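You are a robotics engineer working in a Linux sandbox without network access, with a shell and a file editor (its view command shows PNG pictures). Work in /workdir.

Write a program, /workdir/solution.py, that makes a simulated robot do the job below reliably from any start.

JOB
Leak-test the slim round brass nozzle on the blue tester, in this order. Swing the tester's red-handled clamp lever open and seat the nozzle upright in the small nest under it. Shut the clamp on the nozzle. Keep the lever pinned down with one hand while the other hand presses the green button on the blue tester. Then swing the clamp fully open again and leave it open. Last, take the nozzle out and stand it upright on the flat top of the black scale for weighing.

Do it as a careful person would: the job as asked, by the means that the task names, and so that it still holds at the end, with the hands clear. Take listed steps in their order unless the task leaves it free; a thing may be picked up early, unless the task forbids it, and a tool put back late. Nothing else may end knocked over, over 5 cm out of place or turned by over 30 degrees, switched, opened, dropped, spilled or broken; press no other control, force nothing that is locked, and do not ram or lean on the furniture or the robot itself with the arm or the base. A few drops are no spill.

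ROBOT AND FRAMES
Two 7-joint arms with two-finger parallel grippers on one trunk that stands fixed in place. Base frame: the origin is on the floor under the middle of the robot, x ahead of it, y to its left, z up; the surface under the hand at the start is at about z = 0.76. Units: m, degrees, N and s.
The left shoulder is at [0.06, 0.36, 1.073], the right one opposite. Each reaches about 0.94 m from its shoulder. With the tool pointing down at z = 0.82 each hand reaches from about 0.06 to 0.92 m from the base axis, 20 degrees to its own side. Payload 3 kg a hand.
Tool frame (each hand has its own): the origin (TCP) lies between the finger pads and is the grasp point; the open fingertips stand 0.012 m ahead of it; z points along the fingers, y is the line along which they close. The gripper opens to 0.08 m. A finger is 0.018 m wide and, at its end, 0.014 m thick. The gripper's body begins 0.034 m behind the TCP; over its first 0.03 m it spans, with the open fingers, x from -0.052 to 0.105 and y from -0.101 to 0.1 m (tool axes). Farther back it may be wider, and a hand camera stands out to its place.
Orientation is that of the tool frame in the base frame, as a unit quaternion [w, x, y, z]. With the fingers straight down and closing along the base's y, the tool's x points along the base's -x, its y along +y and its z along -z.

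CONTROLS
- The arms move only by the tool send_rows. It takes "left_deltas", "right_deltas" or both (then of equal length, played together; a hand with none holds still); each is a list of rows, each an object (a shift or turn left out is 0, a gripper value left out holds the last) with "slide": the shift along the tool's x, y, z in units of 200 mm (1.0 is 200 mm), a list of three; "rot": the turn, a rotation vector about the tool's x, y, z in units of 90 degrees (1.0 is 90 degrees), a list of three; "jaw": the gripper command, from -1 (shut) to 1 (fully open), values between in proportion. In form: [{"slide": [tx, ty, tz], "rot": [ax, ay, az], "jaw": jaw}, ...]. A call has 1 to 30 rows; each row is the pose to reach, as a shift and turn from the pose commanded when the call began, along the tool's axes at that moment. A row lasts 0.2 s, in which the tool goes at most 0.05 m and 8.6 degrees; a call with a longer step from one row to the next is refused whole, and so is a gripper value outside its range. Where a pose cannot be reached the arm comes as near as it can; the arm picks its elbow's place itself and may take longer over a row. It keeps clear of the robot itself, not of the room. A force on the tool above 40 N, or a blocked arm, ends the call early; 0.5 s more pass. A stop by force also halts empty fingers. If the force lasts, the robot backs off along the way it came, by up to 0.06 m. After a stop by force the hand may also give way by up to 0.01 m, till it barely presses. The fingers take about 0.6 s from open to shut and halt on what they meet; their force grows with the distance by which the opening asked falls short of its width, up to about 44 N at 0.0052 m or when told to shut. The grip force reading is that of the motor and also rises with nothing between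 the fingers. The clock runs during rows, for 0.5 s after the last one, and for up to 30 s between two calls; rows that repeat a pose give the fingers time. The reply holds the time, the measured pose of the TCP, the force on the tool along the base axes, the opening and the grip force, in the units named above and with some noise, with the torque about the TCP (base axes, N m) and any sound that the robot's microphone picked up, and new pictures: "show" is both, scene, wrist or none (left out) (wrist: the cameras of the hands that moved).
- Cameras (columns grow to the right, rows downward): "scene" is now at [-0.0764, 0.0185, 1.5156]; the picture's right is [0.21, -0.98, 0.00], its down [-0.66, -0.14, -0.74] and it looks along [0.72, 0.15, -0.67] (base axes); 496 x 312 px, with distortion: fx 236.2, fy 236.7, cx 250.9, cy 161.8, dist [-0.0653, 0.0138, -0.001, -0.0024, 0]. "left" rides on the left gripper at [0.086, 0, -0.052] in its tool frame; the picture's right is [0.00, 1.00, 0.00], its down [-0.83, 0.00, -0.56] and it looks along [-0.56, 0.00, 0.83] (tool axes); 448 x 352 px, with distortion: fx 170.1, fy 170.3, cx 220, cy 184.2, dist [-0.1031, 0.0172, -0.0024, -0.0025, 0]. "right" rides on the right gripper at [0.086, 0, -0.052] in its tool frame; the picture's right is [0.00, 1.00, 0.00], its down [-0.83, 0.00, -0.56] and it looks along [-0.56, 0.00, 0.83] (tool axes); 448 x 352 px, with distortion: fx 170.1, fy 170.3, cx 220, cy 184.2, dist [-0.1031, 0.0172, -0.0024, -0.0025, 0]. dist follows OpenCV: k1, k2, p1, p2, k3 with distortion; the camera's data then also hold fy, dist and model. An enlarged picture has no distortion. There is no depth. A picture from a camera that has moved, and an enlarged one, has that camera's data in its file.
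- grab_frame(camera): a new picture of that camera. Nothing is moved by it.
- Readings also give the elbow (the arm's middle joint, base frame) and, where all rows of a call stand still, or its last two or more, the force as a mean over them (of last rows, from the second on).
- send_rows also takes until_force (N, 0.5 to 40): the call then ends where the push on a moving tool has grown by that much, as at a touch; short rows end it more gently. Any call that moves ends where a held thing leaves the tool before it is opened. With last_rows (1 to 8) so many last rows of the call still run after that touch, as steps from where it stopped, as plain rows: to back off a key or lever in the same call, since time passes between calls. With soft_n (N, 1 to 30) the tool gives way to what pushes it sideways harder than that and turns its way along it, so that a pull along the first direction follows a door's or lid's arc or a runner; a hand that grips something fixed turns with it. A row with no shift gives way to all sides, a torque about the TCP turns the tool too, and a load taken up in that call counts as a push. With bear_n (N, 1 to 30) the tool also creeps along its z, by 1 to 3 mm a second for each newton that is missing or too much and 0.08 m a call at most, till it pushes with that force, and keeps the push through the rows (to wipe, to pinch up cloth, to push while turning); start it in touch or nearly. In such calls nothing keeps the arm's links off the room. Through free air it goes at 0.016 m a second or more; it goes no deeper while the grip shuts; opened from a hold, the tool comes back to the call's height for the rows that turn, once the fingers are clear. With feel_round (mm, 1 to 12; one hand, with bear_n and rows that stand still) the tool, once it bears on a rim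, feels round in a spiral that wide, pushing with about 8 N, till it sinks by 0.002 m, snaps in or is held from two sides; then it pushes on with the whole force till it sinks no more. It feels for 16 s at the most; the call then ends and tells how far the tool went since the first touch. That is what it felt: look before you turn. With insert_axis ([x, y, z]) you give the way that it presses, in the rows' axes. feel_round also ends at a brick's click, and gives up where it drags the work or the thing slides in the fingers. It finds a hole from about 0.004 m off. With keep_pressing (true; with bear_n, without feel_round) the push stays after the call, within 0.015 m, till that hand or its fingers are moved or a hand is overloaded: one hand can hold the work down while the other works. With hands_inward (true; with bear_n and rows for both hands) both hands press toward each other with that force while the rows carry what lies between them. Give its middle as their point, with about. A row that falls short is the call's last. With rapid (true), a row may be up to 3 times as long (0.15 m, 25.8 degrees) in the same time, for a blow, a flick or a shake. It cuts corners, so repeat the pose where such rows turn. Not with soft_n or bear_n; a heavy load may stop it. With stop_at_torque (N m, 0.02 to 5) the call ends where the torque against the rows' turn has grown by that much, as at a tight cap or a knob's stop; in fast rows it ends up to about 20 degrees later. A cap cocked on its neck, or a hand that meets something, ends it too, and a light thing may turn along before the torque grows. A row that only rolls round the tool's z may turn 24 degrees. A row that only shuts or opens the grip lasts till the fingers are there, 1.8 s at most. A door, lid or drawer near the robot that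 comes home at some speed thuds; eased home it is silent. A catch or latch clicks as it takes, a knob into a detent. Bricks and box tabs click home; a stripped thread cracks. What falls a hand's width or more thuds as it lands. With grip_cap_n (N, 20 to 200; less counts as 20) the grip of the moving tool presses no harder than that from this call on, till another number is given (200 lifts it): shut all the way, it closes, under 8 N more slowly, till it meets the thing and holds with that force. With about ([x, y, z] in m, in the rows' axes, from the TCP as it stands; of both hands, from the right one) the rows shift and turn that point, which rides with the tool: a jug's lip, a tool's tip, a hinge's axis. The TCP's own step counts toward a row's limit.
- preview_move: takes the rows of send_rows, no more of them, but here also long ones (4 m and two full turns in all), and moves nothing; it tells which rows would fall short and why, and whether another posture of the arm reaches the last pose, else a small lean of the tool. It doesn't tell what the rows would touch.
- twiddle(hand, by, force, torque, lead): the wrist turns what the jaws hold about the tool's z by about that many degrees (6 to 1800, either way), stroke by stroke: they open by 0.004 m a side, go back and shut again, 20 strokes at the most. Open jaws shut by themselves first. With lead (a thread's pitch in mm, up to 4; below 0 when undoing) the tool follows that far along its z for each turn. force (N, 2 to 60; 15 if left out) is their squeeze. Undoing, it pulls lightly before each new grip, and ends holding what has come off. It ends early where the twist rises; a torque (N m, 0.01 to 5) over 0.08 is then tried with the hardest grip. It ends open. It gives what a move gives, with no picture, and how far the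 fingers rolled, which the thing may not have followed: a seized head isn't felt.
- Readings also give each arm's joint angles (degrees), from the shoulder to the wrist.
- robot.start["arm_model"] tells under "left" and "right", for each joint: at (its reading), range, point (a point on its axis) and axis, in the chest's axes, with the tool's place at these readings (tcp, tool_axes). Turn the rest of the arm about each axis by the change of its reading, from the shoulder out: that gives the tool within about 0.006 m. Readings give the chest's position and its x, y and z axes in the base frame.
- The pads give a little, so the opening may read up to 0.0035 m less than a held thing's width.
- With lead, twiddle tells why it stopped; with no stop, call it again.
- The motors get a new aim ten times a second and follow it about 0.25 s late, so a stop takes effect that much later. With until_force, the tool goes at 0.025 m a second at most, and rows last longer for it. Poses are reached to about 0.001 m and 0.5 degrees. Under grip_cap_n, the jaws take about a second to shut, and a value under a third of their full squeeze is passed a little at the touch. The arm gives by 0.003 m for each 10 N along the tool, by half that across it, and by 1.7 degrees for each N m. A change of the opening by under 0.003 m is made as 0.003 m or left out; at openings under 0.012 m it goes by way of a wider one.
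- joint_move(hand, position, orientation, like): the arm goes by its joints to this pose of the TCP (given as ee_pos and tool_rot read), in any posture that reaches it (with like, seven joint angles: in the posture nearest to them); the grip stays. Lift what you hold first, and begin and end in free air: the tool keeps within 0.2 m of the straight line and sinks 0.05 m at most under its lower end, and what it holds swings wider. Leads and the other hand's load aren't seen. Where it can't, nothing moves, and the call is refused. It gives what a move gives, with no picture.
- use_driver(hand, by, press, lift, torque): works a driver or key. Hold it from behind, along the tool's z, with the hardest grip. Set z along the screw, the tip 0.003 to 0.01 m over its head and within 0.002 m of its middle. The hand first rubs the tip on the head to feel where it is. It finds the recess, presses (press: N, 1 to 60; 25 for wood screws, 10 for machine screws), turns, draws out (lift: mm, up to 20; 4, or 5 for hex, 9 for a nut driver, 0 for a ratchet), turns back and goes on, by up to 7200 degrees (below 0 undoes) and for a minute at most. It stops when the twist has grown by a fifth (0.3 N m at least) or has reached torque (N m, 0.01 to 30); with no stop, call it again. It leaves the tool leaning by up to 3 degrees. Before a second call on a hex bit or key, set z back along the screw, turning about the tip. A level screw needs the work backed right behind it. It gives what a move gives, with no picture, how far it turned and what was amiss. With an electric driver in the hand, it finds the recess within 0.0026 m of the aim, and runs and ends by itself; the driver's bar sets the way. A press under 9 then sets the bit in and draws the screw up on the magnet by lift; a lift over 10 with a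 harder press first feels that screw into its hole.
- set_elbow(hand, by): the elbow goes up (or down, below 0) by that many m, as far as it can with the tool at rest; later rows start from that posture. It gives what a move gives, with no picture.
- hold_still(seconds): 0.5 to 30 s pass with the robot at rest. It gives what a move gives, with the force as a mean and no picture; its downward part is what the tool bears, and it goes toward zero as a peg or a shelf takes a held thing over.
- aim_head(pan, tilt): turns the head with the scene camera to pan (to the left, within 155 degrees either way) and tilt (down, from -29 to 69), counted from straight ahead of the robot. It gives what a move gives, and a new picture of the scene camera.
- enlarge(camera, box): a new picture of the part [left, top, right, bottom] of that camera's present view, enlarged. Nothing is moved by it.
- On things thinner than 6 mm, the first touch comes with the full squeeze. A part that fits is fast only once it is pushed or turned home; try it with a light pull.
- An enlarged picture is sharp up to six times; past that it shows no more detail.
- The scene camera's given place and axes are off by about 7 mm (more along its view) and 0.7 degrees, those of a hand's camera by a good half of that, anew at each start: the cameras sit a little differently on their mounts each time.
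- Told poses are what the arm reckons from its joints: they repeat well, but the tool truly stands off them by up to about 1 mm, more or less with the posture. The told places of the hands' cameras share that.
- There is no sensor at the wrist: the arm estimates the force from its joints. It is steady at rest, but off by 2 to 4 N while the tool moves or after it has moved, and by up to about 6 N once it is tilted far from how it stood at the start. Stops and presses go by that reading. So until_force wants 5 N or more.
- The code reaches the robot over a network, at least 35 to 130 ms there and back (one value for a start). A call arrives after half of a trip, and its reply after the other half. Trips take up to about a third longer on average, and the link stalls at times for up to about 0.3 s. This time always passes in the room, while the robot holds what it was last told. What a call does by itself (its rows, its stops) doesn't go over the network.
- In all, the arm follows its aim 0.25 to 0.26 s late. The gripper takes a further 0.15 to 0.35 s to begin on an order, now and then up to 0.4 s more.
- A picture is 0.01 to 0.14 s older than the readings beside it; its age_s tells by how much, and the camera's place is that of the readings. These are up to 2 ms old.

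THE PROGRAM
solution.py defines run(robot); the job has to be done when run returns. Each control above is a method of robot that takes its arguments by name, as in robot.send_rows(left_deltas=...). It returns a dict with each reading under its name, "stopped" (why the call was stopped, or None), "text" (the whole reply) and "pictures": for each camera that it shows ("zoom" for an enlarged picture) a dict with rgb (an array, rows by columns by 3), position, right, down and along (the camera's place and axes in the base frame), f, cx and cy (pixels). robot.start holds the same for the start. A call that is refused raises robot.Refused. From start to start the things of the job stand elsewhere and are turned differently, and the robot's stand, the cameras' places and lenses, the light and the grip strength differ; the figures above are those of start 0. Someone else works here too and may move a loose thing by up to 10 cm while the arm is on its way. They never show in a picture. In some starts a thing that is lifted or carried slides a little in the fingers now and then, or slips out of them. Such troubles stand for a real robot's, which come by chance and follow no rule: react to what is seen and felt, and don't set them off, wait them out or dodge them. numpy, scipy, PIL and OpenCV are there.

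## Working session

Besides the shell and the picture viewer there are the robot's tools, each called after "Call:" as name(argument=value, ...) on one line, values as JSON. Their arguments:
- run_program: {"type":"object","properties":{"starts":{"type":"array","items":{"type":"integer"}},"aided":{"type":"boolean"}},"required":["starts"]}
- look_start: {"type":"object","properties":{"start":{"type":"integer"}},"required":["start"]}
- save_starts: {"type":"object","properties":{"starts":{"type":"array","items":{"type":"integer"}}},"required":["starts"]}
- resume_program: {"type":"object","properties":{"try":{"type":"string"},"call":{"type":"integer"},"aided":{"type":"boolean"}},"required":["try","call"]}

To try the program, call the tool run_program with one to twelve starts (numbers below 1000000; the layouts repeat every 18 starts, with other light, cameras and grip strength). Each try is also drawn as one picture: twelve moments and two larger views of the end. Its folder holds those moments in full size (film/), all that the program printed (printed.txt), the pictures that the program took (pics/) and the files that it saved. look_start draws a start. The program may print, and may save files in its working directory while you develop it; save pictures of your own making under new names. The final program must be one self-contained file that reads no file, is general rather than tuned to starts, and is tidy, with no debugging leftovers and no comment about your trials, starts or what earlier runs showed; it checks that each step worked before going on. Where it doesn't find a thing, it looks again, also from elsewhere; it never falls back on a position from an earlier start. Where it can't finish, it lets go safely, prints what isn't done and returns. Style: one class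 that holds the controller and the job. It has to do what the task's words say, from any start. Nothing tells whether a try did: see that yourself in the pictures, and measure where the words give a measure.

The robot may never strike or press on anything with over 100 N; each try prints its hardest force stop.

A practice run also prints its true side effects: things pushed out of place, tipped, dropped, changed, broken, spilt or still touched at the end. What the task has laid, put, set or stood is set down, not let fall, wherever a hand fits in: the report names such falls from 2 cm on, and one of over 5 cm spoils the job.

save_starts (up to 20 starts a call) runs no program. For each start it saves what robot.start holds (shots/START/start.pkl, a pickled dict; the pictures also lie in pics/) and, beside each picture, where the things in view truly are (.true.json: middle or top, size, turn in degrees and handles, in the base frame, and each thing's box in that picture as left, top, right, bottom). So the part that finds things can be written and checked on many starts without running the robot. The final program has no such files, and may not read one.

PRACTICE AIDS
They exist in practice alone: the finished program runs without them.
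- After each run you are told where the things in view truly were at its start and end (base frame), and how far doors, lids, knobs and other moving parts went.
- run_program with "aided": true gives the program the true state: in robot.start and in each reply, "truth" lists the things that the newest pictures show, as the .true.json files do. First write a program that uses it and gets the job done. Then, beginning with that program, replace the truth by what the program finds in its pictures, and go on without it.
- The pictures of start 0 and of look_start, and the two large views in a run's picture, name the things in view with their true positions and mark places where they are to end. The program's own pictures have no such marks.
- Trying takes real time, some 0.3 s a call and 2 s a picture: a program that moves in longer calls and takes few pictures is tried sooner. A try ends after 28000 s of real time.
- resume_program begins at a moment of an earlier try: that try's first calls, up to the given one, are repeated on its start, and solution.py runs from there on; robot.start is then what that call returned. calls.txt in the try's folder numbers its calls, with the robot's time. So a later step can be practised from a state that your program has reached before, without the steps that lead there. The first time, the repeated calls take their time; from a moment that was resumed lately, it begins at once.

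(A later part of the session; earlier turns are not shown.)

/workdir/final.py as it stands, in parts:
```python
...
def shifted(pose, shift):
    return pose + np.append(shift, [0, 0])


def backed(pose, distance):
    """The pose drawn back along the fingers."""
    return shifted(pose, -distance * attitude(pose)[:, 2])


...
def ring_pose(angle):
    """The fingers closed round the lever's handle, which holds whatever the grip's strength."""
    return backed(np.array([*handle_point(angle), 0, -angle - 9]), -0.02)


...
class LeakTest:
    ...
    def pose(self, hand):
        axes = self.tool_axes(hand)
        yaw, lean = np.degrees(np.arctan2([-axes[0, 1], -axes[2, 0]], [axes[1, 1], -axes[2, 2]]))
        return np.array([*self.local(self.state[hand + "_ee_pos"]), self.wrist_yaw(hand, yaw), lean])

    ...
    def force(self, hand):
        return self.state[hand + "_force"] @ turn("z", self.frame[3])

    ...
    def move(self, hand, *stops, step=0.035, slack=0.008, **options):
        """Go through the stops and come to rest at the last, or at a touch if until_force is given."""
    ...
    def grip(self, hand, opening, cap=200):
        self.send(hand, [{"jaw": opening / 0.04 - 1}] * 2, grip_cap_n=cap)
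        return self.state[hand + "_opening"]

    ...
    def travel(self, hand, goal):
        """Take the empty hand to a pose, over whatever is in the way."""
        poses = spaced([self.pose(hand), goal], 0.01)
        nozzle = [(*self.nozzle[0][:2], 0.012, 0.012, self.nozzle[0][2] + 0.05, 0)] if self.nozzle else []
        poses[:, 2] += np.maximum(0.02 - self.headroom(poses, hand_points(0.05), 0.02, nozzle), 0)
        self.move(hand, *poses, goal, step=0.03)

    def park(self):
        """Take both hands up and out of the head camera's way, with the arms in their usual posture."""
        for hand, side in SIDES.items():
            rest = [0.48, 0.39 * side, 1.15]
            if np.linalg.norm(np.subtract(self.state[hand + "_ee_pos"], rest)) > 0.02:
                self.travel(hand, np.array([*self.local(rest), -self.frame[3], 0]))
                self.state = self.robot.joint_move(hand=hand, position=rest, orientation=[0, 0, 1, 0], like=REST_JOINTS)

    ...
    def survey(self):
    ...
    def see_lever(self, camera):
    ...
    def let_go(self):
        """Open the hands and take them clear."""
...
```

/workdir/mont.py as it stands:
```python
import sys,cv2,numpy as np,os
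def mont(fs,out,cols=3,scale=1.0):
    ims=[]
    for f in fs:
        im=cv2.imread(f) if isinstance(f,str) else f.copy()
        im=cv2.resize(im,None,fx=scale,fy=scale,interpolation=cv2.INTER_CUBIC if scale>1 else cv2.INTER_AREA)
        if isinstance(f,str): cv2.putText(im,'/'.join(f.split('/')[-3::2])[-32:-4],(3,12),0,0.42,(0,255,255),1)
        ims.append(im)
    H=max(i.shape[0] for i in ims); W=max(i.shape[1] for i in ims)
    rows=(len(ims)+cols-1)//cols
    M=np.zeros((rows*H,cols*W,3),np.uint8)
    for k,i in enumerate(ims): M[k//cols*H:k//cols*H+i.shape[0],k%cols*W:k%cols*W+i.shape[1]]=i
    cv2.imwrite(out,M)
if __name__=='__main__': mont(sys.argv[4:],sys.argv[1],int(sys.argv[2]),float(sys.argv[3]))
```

```bash
cd /workdir && sed -n 680,1000p final.py; cat dev.py; cat lev.py; cat ed.py; cat lg.py
```

```text
        yield "scene"
        for hand, x, y in (("left", -0.05, 0.2), ("left", -0.13, 0.03), ("right", -0.13, -0.12), ("right", 0, -0.14)):
            self.travel(hand, np.array([x, y, 0.2, -40 * SIDES[hand], 0]))
            yield hand
            self.park()

    def search_bench(self):
        self.park()
        self.carton = carton_side(self.look("scene"))
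        self.scale = next(filter(None, (scale_box(self.look(camera), self.carton) for camera in self.outlooks())), None)
        if not any(self.see_nozzle(camera) for camera in self.outlooks()):
            raise RuntimeError("the nozzle is not to be seen")

    def on_scale(self, place):
        if not self.scale:
            raise RuntimeError("the scale is not to be seen")
        return np.array([*self.scale[:2], SCALE_TOP]) + turn("z", self.scale[5]) @ place

    def stands_at(self, place, slack):
        foot, axis = self.nozzle
        return axis[2] == 1 and np.linalg.norm(foot - place) < slack and abs(foot[2] - place[2]) < 0.004

    # ------------------------------------------------------------ handling the nozzle

    def choose_grasp(self, goal, foot, axis):
        """The handiest grasp that is free and in reach: hand, pose, opening, and whether it is by the head."""
        grasps = []
        for cost, pose, opening, by_head in nozzle_grasps(foot, axis):
            way_in = spaced([backed(pose, 0.05), pose], 0.02)
            rise = max(0.002 - self.headroom(way_in, hand_points(opening), 0.003).min(), 0)
            if rise > 0.0125:
                continue
            cost += 100 * max(rise - 0.006, 0) + 0.2 * (self.headroom(way_in, hand_points(opening), 0.025).min() < -rise)
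            for hand in SIDES:
                here, there = self.stretch(hand, pose), self.stretch(hand, goal)
                effort = abs(here - 0.55) + abs(there - 0.55) / 2 + 0.4 * (there > REACH) + 0.05 * (hand != self.hand)
                own = np.array([*pose[:3] + rise * UP, self.wrist_yaw(hand, pose[3]), pose[4]])
                failures = sum(np.all(np.abs(own - bad) < [0.012, 0.012, 0.012, 20, 12]) for bad in self.bad_grasps)
                grasps.append((cost + effort + failures, hand, own, opening, by_head))
        for _, hand, pose, opening, by_head in sorted(grasps, key=lambda grasp: grasp[0])[:30]:
            if self.reaches(hand, pose):
                return hand, pose, opening, by_head
        raise RuntimeError("no hand can get at the nozzle")

    def reaches(self, hand, pose):
        """Whether a hand can come in to a pose. The other arm is parked if it is in the way."""
        for _ in range(2):
            rows = self.rows(hand, [*np.linspace(self.pose(hand), backed(pose, 0.09), 12)[1:], pose])
            verdict = self.robot.preview_move(**{hand + "_deltas": rows})["text"]
            if "other arm" not in verdict:
                break
            self.park()
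        return "every row is in reach" in verdict

    def use(self, hand):
        if hand != self.hand:
            self.park()
        self.hand = hand

    def approach(self, goal):
        """Bring a hand close over the nozzle and see how it stands or lies, following it if it is moved."""
        for height in (0.09, *[0.045] * 6):
            before = self.nozzle[0] + 0.025 * self.nozzle[1]
            hand, pose, _, _ = self.choose_grasp(goal, before - (0.011 + 0.014 * self.nozzle[1][2]) * UP, UP)
            hover = backed(pose, height)
            self.use(hand)
            self.travel(hand, hover)
            view = self.see_nozzle(hand)
            if not view:
                raise RuntimeError("the nozzle is no longer there")
            if height < 0.09 and np.linalg.norm(self.nozzle[0] + 0.025 * self.nozzle[1] - before) < 0.015:
                break
        if self.nozzle[1][2] < 1:
            asides = np.array([shifted(hover, attitude(hover) @ [0, y, -0.015]) for y in (-0.07, 0.07)])
            self.travel(hand, asides[np.argmax(self.headroom(asides, hand_points(0.05), 0.02))])
            views = [view, self.zoom(self.look(hand), before, 0.045)]
            self.nozzle = triangulate(views, *self.nozzle)

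    def pick(self, hand, pose, opening):
        self.use(hand)
        self.grip(self.hand, opening)
        self.travel(self.hand, backed(pose, 0.045))
        self.move(self.hand, pose, step=0.005, until_force=8)
        if np.linalg.norm((self.pose(self.hand) - pose)[:3]) > 0.0045 or self.grip(self.hand, 0) < 0.008:
            self.bad_grasps.append(pose)
            raise RuntimeError("the fingers didn't get hold of the nozzle")
        foot, axis = self.nozzle
        if axis[2] == 1:
            view = self.zoom(self.look(self.hand), foot + 0.025 * axis, 0.04)
            foot = fit_nozzle([view], loose_place(foot, axis), [0, 0])[1]
        axes = self.tool_axes(self.hand)
        self.held = (foot - self.pose(self.hand)[:3]) @ axes, axis @ axes

    def held_foot(self):
        return self.pose(self.hand)[:3] + self.tool_axes(self.hand) @ self.held[0]

    def held_points(self):
        return np.vstack(rings(NOZZLE, *self.held)[:, ::4])

    def check_hold(self):
        """See whether the upright nozzle has slid between the pads. Gives the view that shows it."""
        tcp, axes = self.pose(self.hand)[:3], self.tool_axes(self.hand)
        before, axis = self.held_foot(), axes @ self.held[1]
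        view = self.zoom(self.look(self.hand), before + 0.012 * axis, 0.045)
        likeness, foot, _ = likeliest(
            fit_nozzle([view], lambda x: (before - x[0] * UP + x[1] * axes[:, 1], axis), [down, 0])
            for down in (0, 0.01))
        if likeness > 0.6:
            self.held = (foot - tcp) @ axes, self.held[1]
        if likeness <= 0.6 or np.linalg.norm(foot - before) > 0.0035:
            raise RuntimeError("the nozzle has slid in the fingers")
        return view

    def standing_pose(self, place):
        """The pose in which the held nozzle is upright with its foot at a place."""
        foot, axis = self.held
        pose = np.array([*place, 0, np.degrees(np.arctan2(-axis[0], -axis[2]))])
        return shifted(pose, -attitude(pose) @ foot)

    def skimming(self, poses):
        """The same poses at the height that takes the held nozzle and the hand just over the bench."""
        body = np.vstack([hand_points(self.state[self.hand + "_opening"]), self.held_points()])
        return poses + np.outer(0.011 - self.headroom(poses, body, 0.012), [0, 0, 1, 0, 0])

    def carry(self, goal, watch=False):
        """Take the nozzle by the lowest way to just over a pose; watch adds a look at it at each step in the way."""
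        here = self.pose(self.hand)
        width = self.state[self.hand + "_opening"]
        corners = [(x, y, 0) for x in (here[0], goal[0], -0.13) for y in (here[1], goal[1])]
        ways = [[here, goal]] + [[here, (*corner, *here[3:]), (*corner, *goal[3:]), goal] for corner in corners]
        routes = [self.skimming(spaced(np.multiply(way, [1, 1, 0, 1, 1]), 0.004)) for way in ways]
        route = min(routes, key=lambda poses: np.sum((poses[:, 2] - self.ground(poses)) ** 4))
        for leg in np.split(route, np.flatnonzero(np.diff(self.ground(route[:-1], 0.018), prepend=-1)) + 1):
            touched = self.move(self.hand, *self.skimming(leg), step=0.008, until_force=12)
            if self.state[self.hand + "_opening"] < width - 0.003:
                raise RuntimeError("the nozzle has slipped in the fingers")
            if watch:
                self.check_hold()
            if touched:
                raise RuntimeError("the nozzle met something on its way")

    def lower(self):
        """Lower the held nozzle till it bears. Gives the height of its foot."""
        pose = self.pose(self.hand)
        for slack in (0.005, 0.018):
            self.move(self.hand, [*pose[:2], TABLE + 0.01, *pose[3:]], step=0.002, until_force=6)
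            if self.headroom(self.pose(self.hand)[None], self.held_points(), 0) < slack:
                return self.held_foot()[2]
        raise RuntimeError("the hand met something before the nozzle was down")

    def put_in_nest(self):
        """Aim the nozzle at the hole and lower it; if it lands on the rim, try the places round that."""
        self.carry(self.standing_pose(NEST), watch=True)
        hole = nest_hole(self.check_hold())
        over = (NEST if hole is None else hole) + (NEST_TOP + 0.008) * UP
        around = turn("z", self.pose(self.hand)[3] + np.c_[[0, 180, 60, 240, 120, 300]]) @ [0.0028, 0, 0]
        for place in (over, *over + around):
            for _ in range(3):
                self.move(self.hand, self.standing_pose(place), step=0.004)
                if np.linalg.norm((self.held_foot() - place)[:2]) < 0.0008:
                    break
            if self.lower() < NEST_TOP / 2:
                return
            self.move(self.hand, self.standing_pose(place), step=0.004)
            self.check_hold()
        raise RuntimeError("the nozzle didn't go into the nest")

    def put_on(self, place, watch):
        self.carry(self.standing_pose(place), watch)
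        if self.lower() < place[2] - 0.01:
            raise RuntimeError("there was nothing to stand the nozzle on")

    def put_aside(self):
        """Put the nozzle, if it is held, on the nearest level patch of the bench that has room for the hand."""
        if not self.held or self.state[self.hand + "_opening"] < 0.008:
            return
        pose = self.pose(self.hand)
        poses = np.array([shifted(pose, shift) for shift in np.vstack(lattice((0.14, 0.14), 0.005))])
        heights = self.ground(poses[:, None, :3] + np.vstack(lattice((0.02, 0.02), 0.02)))
        level = (np.ptp(heights, axis=1) == 0) & (heights[:, 0] < NEST_TOP)
        room = self.headroom(poses, hand_points(0.045), 0.012) - self.headroom(poses, self.held_points(), 0)
        self.carry(poses[np.argmin(np.linalg.norm(poses - pose, axis=1) + ~level - 20 * np.minimum(room, 0.004))])
        self.lower()
        self.release()

    def release(self):
        pose = self.pose(self.hand)
        self.nozzle, self.held = (self.held_foot(), attitude(pose) @ self.held[1]), None
        self.grip(self.hand, min(self.state[self.hand + "_opening"] + 0.025, 0.08))
        self.move(self.hand, backed(pose, 0.045), step=0.012, slack=0.02)

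    def bring(self, goal, slack):
        """Make the nozzle stand at a place, with a new grip on the way where the first one doesn't suit."""
        for _ in range(6):
            self.approach(goal)
            if self.stands_at(goal, slack):
                return
            upright = self.nozzle[1][2] == 1
            hand, pose, opening, by_head = self.choose_grasp(goal, *self.nozzle)
            self.pick(hand, pose, opening)
            if not by_head or upright and pose[4]:
                yaw = 0 if upright else self.wrist_yaw(hand, pose[3] - heading_of(self.nozzle[1]), 130)
                self.carry(np.array([*OPEN_SPOT, yaw, pose[4] * upright]))
                self.lower()
            elif not upright or self.stretch(hand, goal) > REACH:
                self.put_on(STAND_SPOT, watch=upright)
            elif goal is NEST:
                self.put_in_nest()
            else:
                self.put_on(goal, watch=True)
            self.release()
        raise RuntimeError("the nozzle doesn't stand where it should")

    def seat_nozzle(self):
        self.search_bench()
        self.bring(NEST, 0.004)
        self.park()

    def weigh_nozzle(self):
        self.search_bench()
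        self.bring(self.on_scale(PAN), 0.03)
        self.search_bench()
        if not self.stands_at(self.on_scale(PAN), 0.045):
            raise RuntimeError("the nozzle doesn't stand on the scale")

    # ------------------------------------------------------------ the job

    def let_go(self):
        """Open the hands and take them clear."""
        if self.held:
            self.release()
        for hand in ("right", "left"):
            if self.pose(hand)[2] < 0.3:
                self.grip(hand, max(self.state[hand + "_opening"], 0.04))
                self.move(hand, backed(self.pose(hand), 0.06), step=0.015, slack=0.05)
        self.park()

    def works(self, action):
        try:
            action()
        except (RuntimeError, ValueError, cv2.error, self.robot.Refused) as mishap:
            print(f"Mishap: {mishap}")
            return False
        return True

    def attempt(self, step, tries):
        """Run a step, starting it afresh with empty hands after a mishap. Tells whether it worked."""
        for _ in range(tries):
            if self.works(step):
                return True
            for recovery in (self.put_aside, self.let_go):
                any(self.works(recovery) for _ in range(3))
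        return False

    def run(self):
        steps = [("find the tester", self.survey, 2), ("open the clamp", self.open_clamp, 3),
                 ("seat the nozzle", self.seat_nozzle, 8), ("shut the clamp", self.shut_clamp, 3),
                 ("start the test with the lever pinned", self.run_test, 2), ("reopen the clamp", self.open_clamp, 3),
                 ("stand the nozzle on the scale", self.weigh_nozzle, 8)]
        for index, (_, step, tries) in enumerate(steps):
            if not self.attempt(step, tries):
                print("Not done:", ", ".join(name for name, _, _ in steps[index:]))
                return
        print("Done: the nozzle is tested and stands on the scale, and the clamp is open.")


def run(robot):
    LeakTest(robot).run()


# ======================= DEV WRAPPER =======================
import pickle, traceback
TR = None
def note(*a): print(*a, file=TR, flush=True)
def fmt(x):
    if isinstance(x, dict): return 'view'
    if isinstance(x, (tuple, list)): return '(' + ' '.join(map(fmt, x)) + ')'
    if isinstance(x, np.ndarray): return str(np.round(x.astype(float), 4).tolist())
    if isinstance(x, (float, np.floating)): return '%.4g' % x
    if callable(x): return 'fn'
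    return str(x)
class Rec:
    def __init__(s, r): s.r = r; s.start = r.start; s.Refused = r.Refused; s.truth = None; s.n = 0
    def __getattr__(s, name):
        def call(**k):
            s.n += 1; out = getattr(s.r, name)(**k)
            if name in ('grab_frame', 'enlarge'): s.truth = out.get('truth')
            if name == 'preview_move' and 'every row' not in out['text']: note('    preview', out['text'][:200])
            if 'feel_round' in k: note('    FEEL', out['text'][-400:])
            return out
        return call
def traced(f, name):
    def g(s, *a, **k):
        if name not in QUIET: note(f'>{name}', fmt(a), f'call{s.robot.n}')
        s.tags.append(name)
        try: out = f(s, *a, **k)
        except Exception as e: note(f'!{name}', repr(e)); raise
        finally: s.tags.pop()
        if name in ('see_nozzle', 'approach'): note(f'<{name}', fmt(out), fmt(s.nozzle), 'TRUE', s.true_nozzle())
        elif name in ('check_hold', 'pick'): note(f'<{name}', fmt(s.held), 'foot', fmt(s.held_foot()), 'TRUE', s.true_nozzle())
        elif name == 'see_lever': note('<lever', s.angle, [t['now'] for t in s.robot.truth or [] if t['name'] == 'leak tester clamp'])
        elif name == 'survey': note('<survey', fmt(s.frame), fmt(list(s.mounts.values())))
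        elif name == 'search_bench': note('<search', fmt(s.scale), fmt(s.carton))
        elif out is not None: note(f'<{name}', fmt(out))
        return out
    return g
QUIET = ('identify', 'check_hold', 'adjust', 'lamp_light', 'see_lever', 'choose_grasp', 'see_nozzle')
class Dev(LeakTest):
    def true_nozzle(s):
        return [(fmt(s.local(np.array(t['centre']))), t['tilt']) for t in s.robot.truth or [] if t['name'] == 'brass nozzle']
    def keep(s, v, z):
        s.log.append(dict(tag=s.tags[-1] if s.tags else '', zoom=z, view=dict(v, rgb=v['rgb'].astype(np.uint8), picture=dict(v['picture'], rgb=None)), truth=s.robot.truth, frame=s.frame.copy(), nozzle=s.nozzle, held=s.held, scale=s.scale, carton=s.carton, angle=s.angle, hand=s.hand, state={k: x for k, x in s.state.items() if k not in ('pictures', 'truth', 'arm_model')}))
        if z: note('    pic', len(s.log) - 1, v['camera'])
        return v
    def look(s, c): return s.keep(LeakTest.look(s, c), False)
    def zoom(s, *a): return s.keep(LeakTest.zoom(s, *a), True)
    def send(s, h, rows, **k):
        try: return LeakTest.send(s, h, rows, **k)
        finally:
            st = s.state; p = s.pose(h)
            note('   ', s.robot.n, h[0], 't', st['t'], (p[:3] * 1000).round(1).tolist(), p[3:].round(1).tolist(), 'F', st[h + '_force'], 'op', st[h + '_opening'], st[h + '_grasp_force'], 'J', np.round(st[h + '_joint angles']).astype(int).tolist(), st['stopped'] or '', st.get('heard', ''))
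for _n in ('survey', 'open_clamp', 'shut_clamp', 'ease_lever', 'swing_lever', 'run_test', 'search_bench', 'approach', 'pick', 'carry', 'lower', 'put_in_nest', 'put_on', 'release', 'let_go', 'seat_nozzle', 'weigh_nozzle') + QUIET:
    setattr(Dev, _n, traced(getattr(LeakTest, _n), _n))
_nest_hole = nest_hole
def nest_hole(v):
    out = _nest_hole(v); note('<hole', fmt(out)); return out
def run(robot):
    global TR
    TR = open('trace.txt', 'w'); j = Dev(Rec(robot)); j.log = []; j.tags = []
    try: main(j)
    except Exception: print(traceback.format_exc()[-900:])
    print('t', j.state['t'], 'calls', j.robot.n); pickle.dump(j.log, open('log2.pkl', 'wb')); TR.close()
def main(j): j.run()

def main(j):
    g = j.grip
    def grip(h, o, **k):
        if o == 0: j.zoom(j.look(h), handle_point(0), 0.05)
        try: return g(h, o, **k)
        finally:
            if o == 0: j.zoom(j.look(h), handle_point(0), 0.05)
    j.grip = grip
    j.survey(); j.attempt(j.open_clamp, 3)
def edit(pairs,f='final.py'):
    s=open(f).read()
    for a,b in pairs:
        assert s.count(a)==1,(s.count(a),a)
        s=s.replace(a,b)
    open(f,'w').write(s)
def swap(start,end,new,f='final.py'):
    s=open(f).read(); assert s.count(start)==1,start; i=s.index(start); j=s.index(end,i+1); open(f,'w').write(s[:i]+new+s[j:])
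import pickle,glob,sys
from final import *
from mont import mont
def load(run):
    L=pickle.load(open(sorted(glob.glob(f'runs/{run}*/log2.pkl'),key=len)[0],'rb'))
    for e in L: e['view']['rgb']=e['view']['rgb'].astype(np.float32)
    return L
def job(e):
    j=LeakTest(type('R',(),{'start':e['state']}))
    for k in('frame','nozzle','held','scale','carton','angle','hand'): setattr(j,k,e[k])
    return j
def true(e,name='brass nozzle'):
    t=[t for t in e['truth'] or [] if t['name']==name]
    return (job(e).local(np.array(t[0]['centre'])),t[0].get('tilt')) if t else None
def over(v,place=None,txt='',br=False):
    im=v['rgb'].astype(np.uint8)[...,::-1].copy()
    if br: im=cv2.cvtColor((np.clip(yellowness(v['rgb'])/1.0,0,1)*255).astype(np.uint8),cv2.COLOR_GRAY2BGR)
    if place is not None:
        m=(outline(v,NOZZLE,*place)>0.5).astype(np.uint8)
        cv2.drawContours(im,cv2.findContours(m,cv2.RETR_LIST,cv2.CHAIN_APPROX_NONE)[0],-1,(0,0,255),1)
    cv2.putText(im,txt,(3,18),0,0.6,(0,255,255),2); return im
if __name__=='__main__':
    L=load(sys.argv[1]); mont([over(L[int(i)]['view'],None,i+' '+L[int(i)]['tag']) for i in sys.argv[4:]],'pics/a.png',int(sys.argv[2]),float(sys.argv[3]))
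```

```bash
cd /workdir && ls runs/022_start48 && grep -n "ease_lever" -A14 runs/022_start48/trace.txt | cut -c1-220 | head -80; python lg.py 022 2 1.0 13 15 19 21
```

```text
calls.txt
film
film.png
log2.pkl
pics
printed.txt
solution.py
trace.txt
28:>ease_lever () call29
29-    30 l t 53.4 [-54.3, 440.8, 355.0] [0.2, 0.2] F [-1.7, -3.6, -0.6] op 0.045 0.0 J [-1, -25, -2, 133, -1, 72, -3]  
30-    31 l t 58.0 [-87.1, -0.2, 132.9] [-0.1, -9.3] F [-3.2, -2.2, -0.6] op 0.045 0.0 J [22, 18, 25, 118, -1, 52, 46]  
31-    32 l t 60.3 [-95.1, -0.1, 61.8] [-0.2, -8.8] F [-3.3, -0.7, -1.7] op 0.045 0.1 J [24, 25, 22, 121, -4, 43, 48]  
32-    pic 13 left
33-    35 l t 61.7 [-95.2, 0.4, 62.3] [-0.1, -8.6] F [-2.0, -2.2, -1.3] op 0.0 0.1 J [24, 25, 22, 121, -4, 42, 48] stopped in row 2 (left hand): the force on the tool passed its limit at 40 N (the readings are from after
34-    pic 15 left
35:!ease_lever RuntimeError('the left arm stopped: stopped in row 2 (left hand): the force on the tool passed its limit at 40 N (the readings are from after the stop); the commanded pose is now the measured one')
36-!open_clamp RuntimeError('the left arm stopped: stopped in row 2 (left hand): the force on the tool passed its limit at 40 N (the readings are from after the stop); the commanded pose is now the measured one')
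37->let_go () call37
38-    38 l t 63.4 [-95.0, 0.4, 61.7] [-0.1, -8.7] F [-1.9, -2.7, -1.3] op 0.0399 0.0 J [24, 25, 22, 121, -4, 42, 48]  
39-    39 l t 65.6 [-86.1, 0.4, 121.4] [-0.2, -8.7] F [-3.0, -3.8, -0.8] op 0.0399 0.1 J [22, 19, 24, 118, -2, 50, 47]  
40-    40 l t 70.4 [-53.6, 441.8, 353.7] [-0.0, -0.0] F [-0.9, -2.8, -1.5] op 0.0399 0.0 J [-1, -25, -3, 132, -1, 72, -3]  
41->open_clamp () call41
42-    pic 17 scene
43-<lever 0.0 [-0.0]
44:>ease_lever () call43
45-    44 l t 72.7 [-54.6, 440.7, 354.7] [-0.0, -0.0] F [-1.0, -2.4, -0.8] op 0.045 0.0 J [-1, -25, -3, 132, -1, 72, -3]  
46-    45 l t 77.3 [-84.2, 1.4, 129.6] [0.1, -8.8] F [-3.3, -1.8, 0.0] op 0.045 0.0 J [22, 18, 24, 118, -2, 52, 46]  
47-    46 l t 79.7 [-95.4, -0.8, 62.6] [-0.2, -9.2] F [-0.8, -2.2, -0.1] op 0.045 0.1 J [24, 25, 23, 120, -4, 43, 48]  
48-    pic 19 left
49-    49 l t 81.2 [-94.9, 0.3, 63.4] [-0.1, -9.1] F [-1.8, 1.5, 0.5] op 0.0 28.9 J [23, 25, 23, 120, -4, 43, 48]  
50-    pic 21 left
51-    52 l t 83.0 [-95.4, 0.6, 67.4] [-0.0, -8.6] F [-1.5, 0.3, -5.2] op 0.0 28.9 J [23, 24, 23, 121, -4, 43, 48]  
52-    53 l t 84.5 [-95.6, 0.6, 67.3] [-0.0, -9.8] F [1.8, -5.5, -23.7] op 0.0 28.4 J [23, 24, 23, 120, -4, 44, 48]  
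53-    54 l t 86.1 [-95.4, 0.8, 70.6] [-0.1, -9.6] F [-4.0, -0.8, -27.0] op 0.0 28.5 J [23, 24, 23, 120, -3, 44, 47]  
54-    55 l t 87.7 [-95.3, 0.8, 75.0] [-0.1, -10.7] F [-5.7, 0.3, -28.3] op 0.0 29.0 J [23, 24, 24, 120, -3, 46, 47]  
55-    56 l t 89.3 [-95.0, 0.8, 80.5] [-0.2, -11.9] F [-5.1, -0.4, -24.9] op 0.0 29.0 J [22, 24, 24, 119, -1, 48, 46]  
56-    57 l t 90.8 [-94.0, 0.6, 91.2] [-0.2, -12.9] F [-7.7, 2.1, -9.1] op 0.0 29.0 J [21, 23, 24, 118, 0, 50, 45]  
57-    58 l t 93.2 [-89.7, 1.1, 108.6] [-0.3, -19.1] F [-2.2, -2.9, -2.2] op 0.0 28.9 J [20, 24, 25, 113, 3, 59, 42]  
58-    59 l t 94.7 [-85.1, 1.1, 124.0] [-0.1, -25.1] F [-3.1, -4.5, -1.8] op 0.0 28.3 J [18, 26, 26, 108, 6, 67, 40]  
```

View /workdir/pics/a.png

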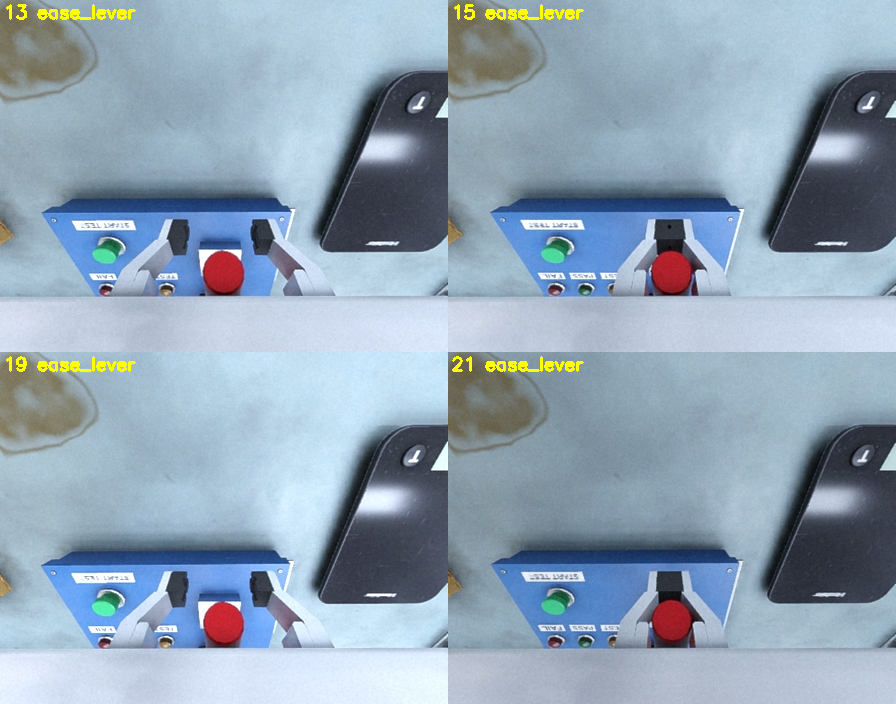

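```bash
cd /workdir && cat > lev2.py <<'E'

def main(j):
    j.survey(); j.park(); j.see_lever('scene')
    ring = ring_pose(0)
    j.grip('left', 0.045); j.travel('left', backed(ring, 0.07))
    for mode in ('fast', 'cap'):
        for dz in (-4, -2.5, -1, 0, 1.5, 3):
            row = []
            for dy in (-1.5, -0.5, 0.5, 1.5):
                j.move('left', shifted(ring, [0, dy / 1000, dz / 1000]), step=0.012)
                p0 = j.pose('left'); f0 = j.force('left')
                try:
                    if mode == 'cap': j.grip('left', 0, cap=20)
                    j.grip('left', 0); s = ''
                except RuntimeError: s = 'STOP'
                row.append('y%.1f z%.1f dF%s o%.1f %s' % (p0[1] * 1000, p0[2] * 1000, (j.force('left') - f0).round().astype(int).tolist(), j.state['left_opening'] * 1000, s))
                j.grip('left', 0.045)
            print(mode, dz, ' | '.join(row))
    j.let_go()
E
cat final.py dev.py lev2.py > solution.py
```

```text
(no output)
```

Call:
run_program(starts=[48], aided=true)

```text
start 48: the program ran to its end; ended at 226 s after 137 calls; force stops 11, the hardest at 40 N; side effects: none; picture: runs/023_start48/film.png
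truly, at the start (base frame, m): leak tester clamp middle [0.532, -0.05, 0.868], turned to -0.0 degrees (shut 0.0, open 100.0); brass nozzle middle [0.234, -0.091, 0.785], turned -6.0 degrees; leak tester nest top [0.535, -0.05, 0.795], turned -90.0 degrees; leak test start button middle [0.515, -0.185, 0.808], slid to -0.0 (shut 0.0, open 0.005); parts scale pan top [0.462, 0.18, 0.778], turned -90.0 degrees; full carton left flap middle [0.372, -0.357, 0.844], turned to 258.0 degrees (shut 0.0, open 240.0); full carton back flap middle [0.546, -0.458, 0.84], turned to 260.0 degrees (shut 0.0, open 240.0); parts scale middle [0.444, 0.18, 0.769], turned -90.0 degrees; parts scale tare button middle [0.358, 0.125, 0.779], slid to -0.0 (shut 0.0, open 0.002); brass fitting middle [0.514, -0.39, 0.788], turned -34.0 degrees; brass fitting middle [0.479, -0.39, 0.788], turned -71.0 degrees; brass fitting middle [0.443, -0.39, 0.788], turned -48.0 degrees; brass fitting middle [0.514, -0.424, 0.788], turned -61.0 degrees; brass fitting middle [0.479, -0.424, 0.788], turned -38.0 degrees; brass fitting middle [0.407, -0.39, 0.788], turned -85.0 degrees; brass fitting middle [0.443, -0.424, 0.788], turned -75.0 degrees
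truly, at the end (base frame, m): leak tester clamp middle [0.532, -0.05, 0.868], turned to -0.0 degrees (shut 0.0, open 100.0); brass nozzle middle [0.234, -0.091, 0.785], turned -6.0 degrees; leak tester nest top [0.535, -0.05, 0.795], turned -90.0 degrees; leak test start button middle [0.515, -0.185, 0.808], slid to -0.0 (shut 0.0, open 0.005); parts scale pan top [0.462, 0.18, 0.778], turned -90.0 degrees; parts scale tare button middle [0.358, 0.125, 0.779], slid to -0.0 (shut 0.0, open 0.002); parts scale middle [0.444, 0.18, 0.769], turned -90.0 degrees; full carton left flap middle [0.372, -0.357, 0.844], turned to 258.0 degrees (shut 0.0, open 240.0); full carton back flap middle [0.546, -0.458, 0.84], turned to 260.0 degrees (shut 0.0, open 240.0); upper bench drawer middle [0.377, -0.245, 0.594], slid to 0.0 (shut 0.0, open 0.39); brass fitting middle [0.443, -0.39, 0.788], turned -48.0 degrees; brass fitting middle [0.407, -0.39, 0.788], turned -85.0 degrees; brass fitting middle [0.479, -0.39, 0.788], turned -71.0 degrees; brass fitting middle [0.372, -0.39, 0.788], turned -62.0 degrees; brass fitting middle [0.514, -0.39, 0.788], turned -34.0 degrees; left drawer selector middle [0.79, -0.09, 0.853], turned to 0.0 degrees (shut -50.0, open 50.0)
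truly, parts that move: leak tester clamp turns from 0 (shut) to 100 (open) degrees: -0 at the start, -0 to -0 on the way, -0 at the end; leak test start button slides from 0 (shut) to 5 (open) mm: -0 at the start, -0 to -0 on the way, -0 at the end; full carton left flap turns from 0 (shut) to 240 (open) degrees: 258 at the start, 258 to 258 on the way, 258 at the end; full carton back flap turns from 0 (shut) to 240 (open) degrees: 260 at the start, 260 to 260 on the way, 260 at the end; parts scale tare button slides from 0 (shut) to 2 (open) mm: -0 at the start, -0 to -0 on the way, -0 at the end; full carton right flap turns from 0 (shut) to 240 (open) degrees: 258 at the start, 258 to 258 on the way, 258 at the end; left drawer selector turns from -50 (shut) to 50 (open) degrees: 0 at the start, 0 to 0 on the way, 0 at the end; right drawer selector turns from -50 (shut) to 50 (open) degrees: 0 at the start, 0 to 0 on the way, 0 at the end
fast -4 y-1.3 z59.8 dF[-2, 7, 2] o0.0  | y-2.2 z59.8 dF[-1, -1, -6] o0.0 STOP | y0.8 z59.9 dF[-3, 0, 2] o0.0  | y0.6 z59.9 dF[-3, 2, 4] o0.0 
fast -2.5 y-0.1 z59.9 dF[-1, -2, -4] o0.0 STOP | y-0.2 z59.9 dF[1, 3, 0] o0.0  | y0.1 z59.9 dF[1, 3, 2] o0.0  | y2.1 z60.0 dF[0, 1, -2] o0.0 STOP
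fast -1 y-1.5 z61.5 dF[-3, 8, 5] o0.0  | y-2.3 z60.1 dF[-2, 9, 3] o0.0  | y-3.2 z60.2 dF[0, 11, 5] o0.0  | y-2.8 z60.5 dF[-1, 10, 0] o0.0 
fast 0 y-4.8 z61.4 dF[1, 0, 1] o8.1 STOP | y-1.0 z61.1 dF[1, 3, 2] o0.0  | y-0.5 z60.9 dF[0, 1, 0] o0.0 STOP | y1.8 z62.7 dF[0, -1, 0] o0.0 
fast 1.5 y-1.6 z64.0 dF[-1, 4, 2] o0.0  | y-0.6 z64.2 dF[0, 0, 2] o0.0 STOP | y0.6 z63.3 dF[-1, -1, 2] o0.0 STOP | y1.5 z63.6 dF[0, 0, 0] o0.0 
fast 3 y-1.4 z65.3 dF[0, 3, 2] o0.0  | y-0.7 z64.7 dF[0, 1, 4] o0.0  | y0.6 z65.1 dF[0, 0, 0] o0.0  | y1.3 z65.2 dF[0, 0, 0] o0.0 
cap -4 y-1.4 z59.6 dF[1, 5, 0] o0.0  | y-1.8 z59.9 dF[-1, 5, -1] o0.3  | y-1.4 z59.9 dF[-2, -5, -11] o0.0 STOP | y1.1 z59.8 dF[-2, 1, 1] o0.0 
cap -2.5 y-0.7 z59.8 dF[0, 5, 2] o0.0  | y-1.7 z59.8 dF[-1, 0, -4] o0.0 STOP | y0.4 z59.8 dF[0, 3, 2] o0.0  | y0.8 z59.9 dF[-2, 2, -1] o0.0 STOP
ecent call last):
  File "solution.py", line 1009, in run
    try: main(j)
         ~~~~^^^
  File "solution.py", line 1022, in main
    j.move('left', shifted(ring, [0, dy / 1000, dz / 1000]), step=0.012)
    ~~~~~~^^^^^^^^^^^^^^^^^^^^^^^^^^^^^^^^^^^^^^^^^^^^^^^^^^^^^^^^^^^^^^
  File "solution.py", line 428, in move
    if self.send(hand, self.rows(hand, poses[first:first + 30]), **options):
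       ~~~~~~~~~^^^^^^^^^^^^^^^^^^^^^^^^^^^^^^^^^^^^^^^^^^^^^^^^^^^^^^^^^^^
  File "solution.py", line 997, in send
    try: return LeakTest.send(s, h, rows, **k)
                ~~~~~~~~~~~~~^^^^^^^^^^^^^^^^^
  File "solution.py", line 420, in send
    raise RuntimeError(f"the {hand} arm stopped: {stop}")
RuntimeError: the left arm stopped: stopped in row 3 (left hand): the force on the tool passed its limit at 40 N (the readings are from after the stop); the commanded pose is now the measured one

t 225.5 calls 137
```

```bash
cd /workdir && cat > lev2.py <<'E'

def main(j):
    j.survey(); j.park(); j.see_lever('scene')
    ring = ring_pose(0)
    j.grip('left', 0.045); j.travel('left', backed(ring, 0.07))
    for dz in (0, 1.5, 2.5, 3.5, 4.5, 5.5, 7):
        row = []
        for dy in (-1.5, -0.5, 0.5, 1.5, 1, 0, -1, 0):
            j.move('left', backed(ring, 0.025), step=0.012)
            j.move('left', shifted(backed(ring, dz / 1000), [0, dy / 1000, 0]), step=0.012)
            p0 = j.pose('left'); f0 = j.force('left')
            try:
                j.grip('left', 0); s = ''
            except RuntimeError: s = 'STOP'
            row.append('%.1f/%.1f F%d%s' % (p0[1] * 1000, p0[2] * 1000, (j.force('left') - f0)[2], s))
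            j.grip('left', 0.045)
        print(dz, ' '.join(row))
    j.let_go()
E
cat final.py dev.py lev2.py > solution.py
```

```text
(no output)
```

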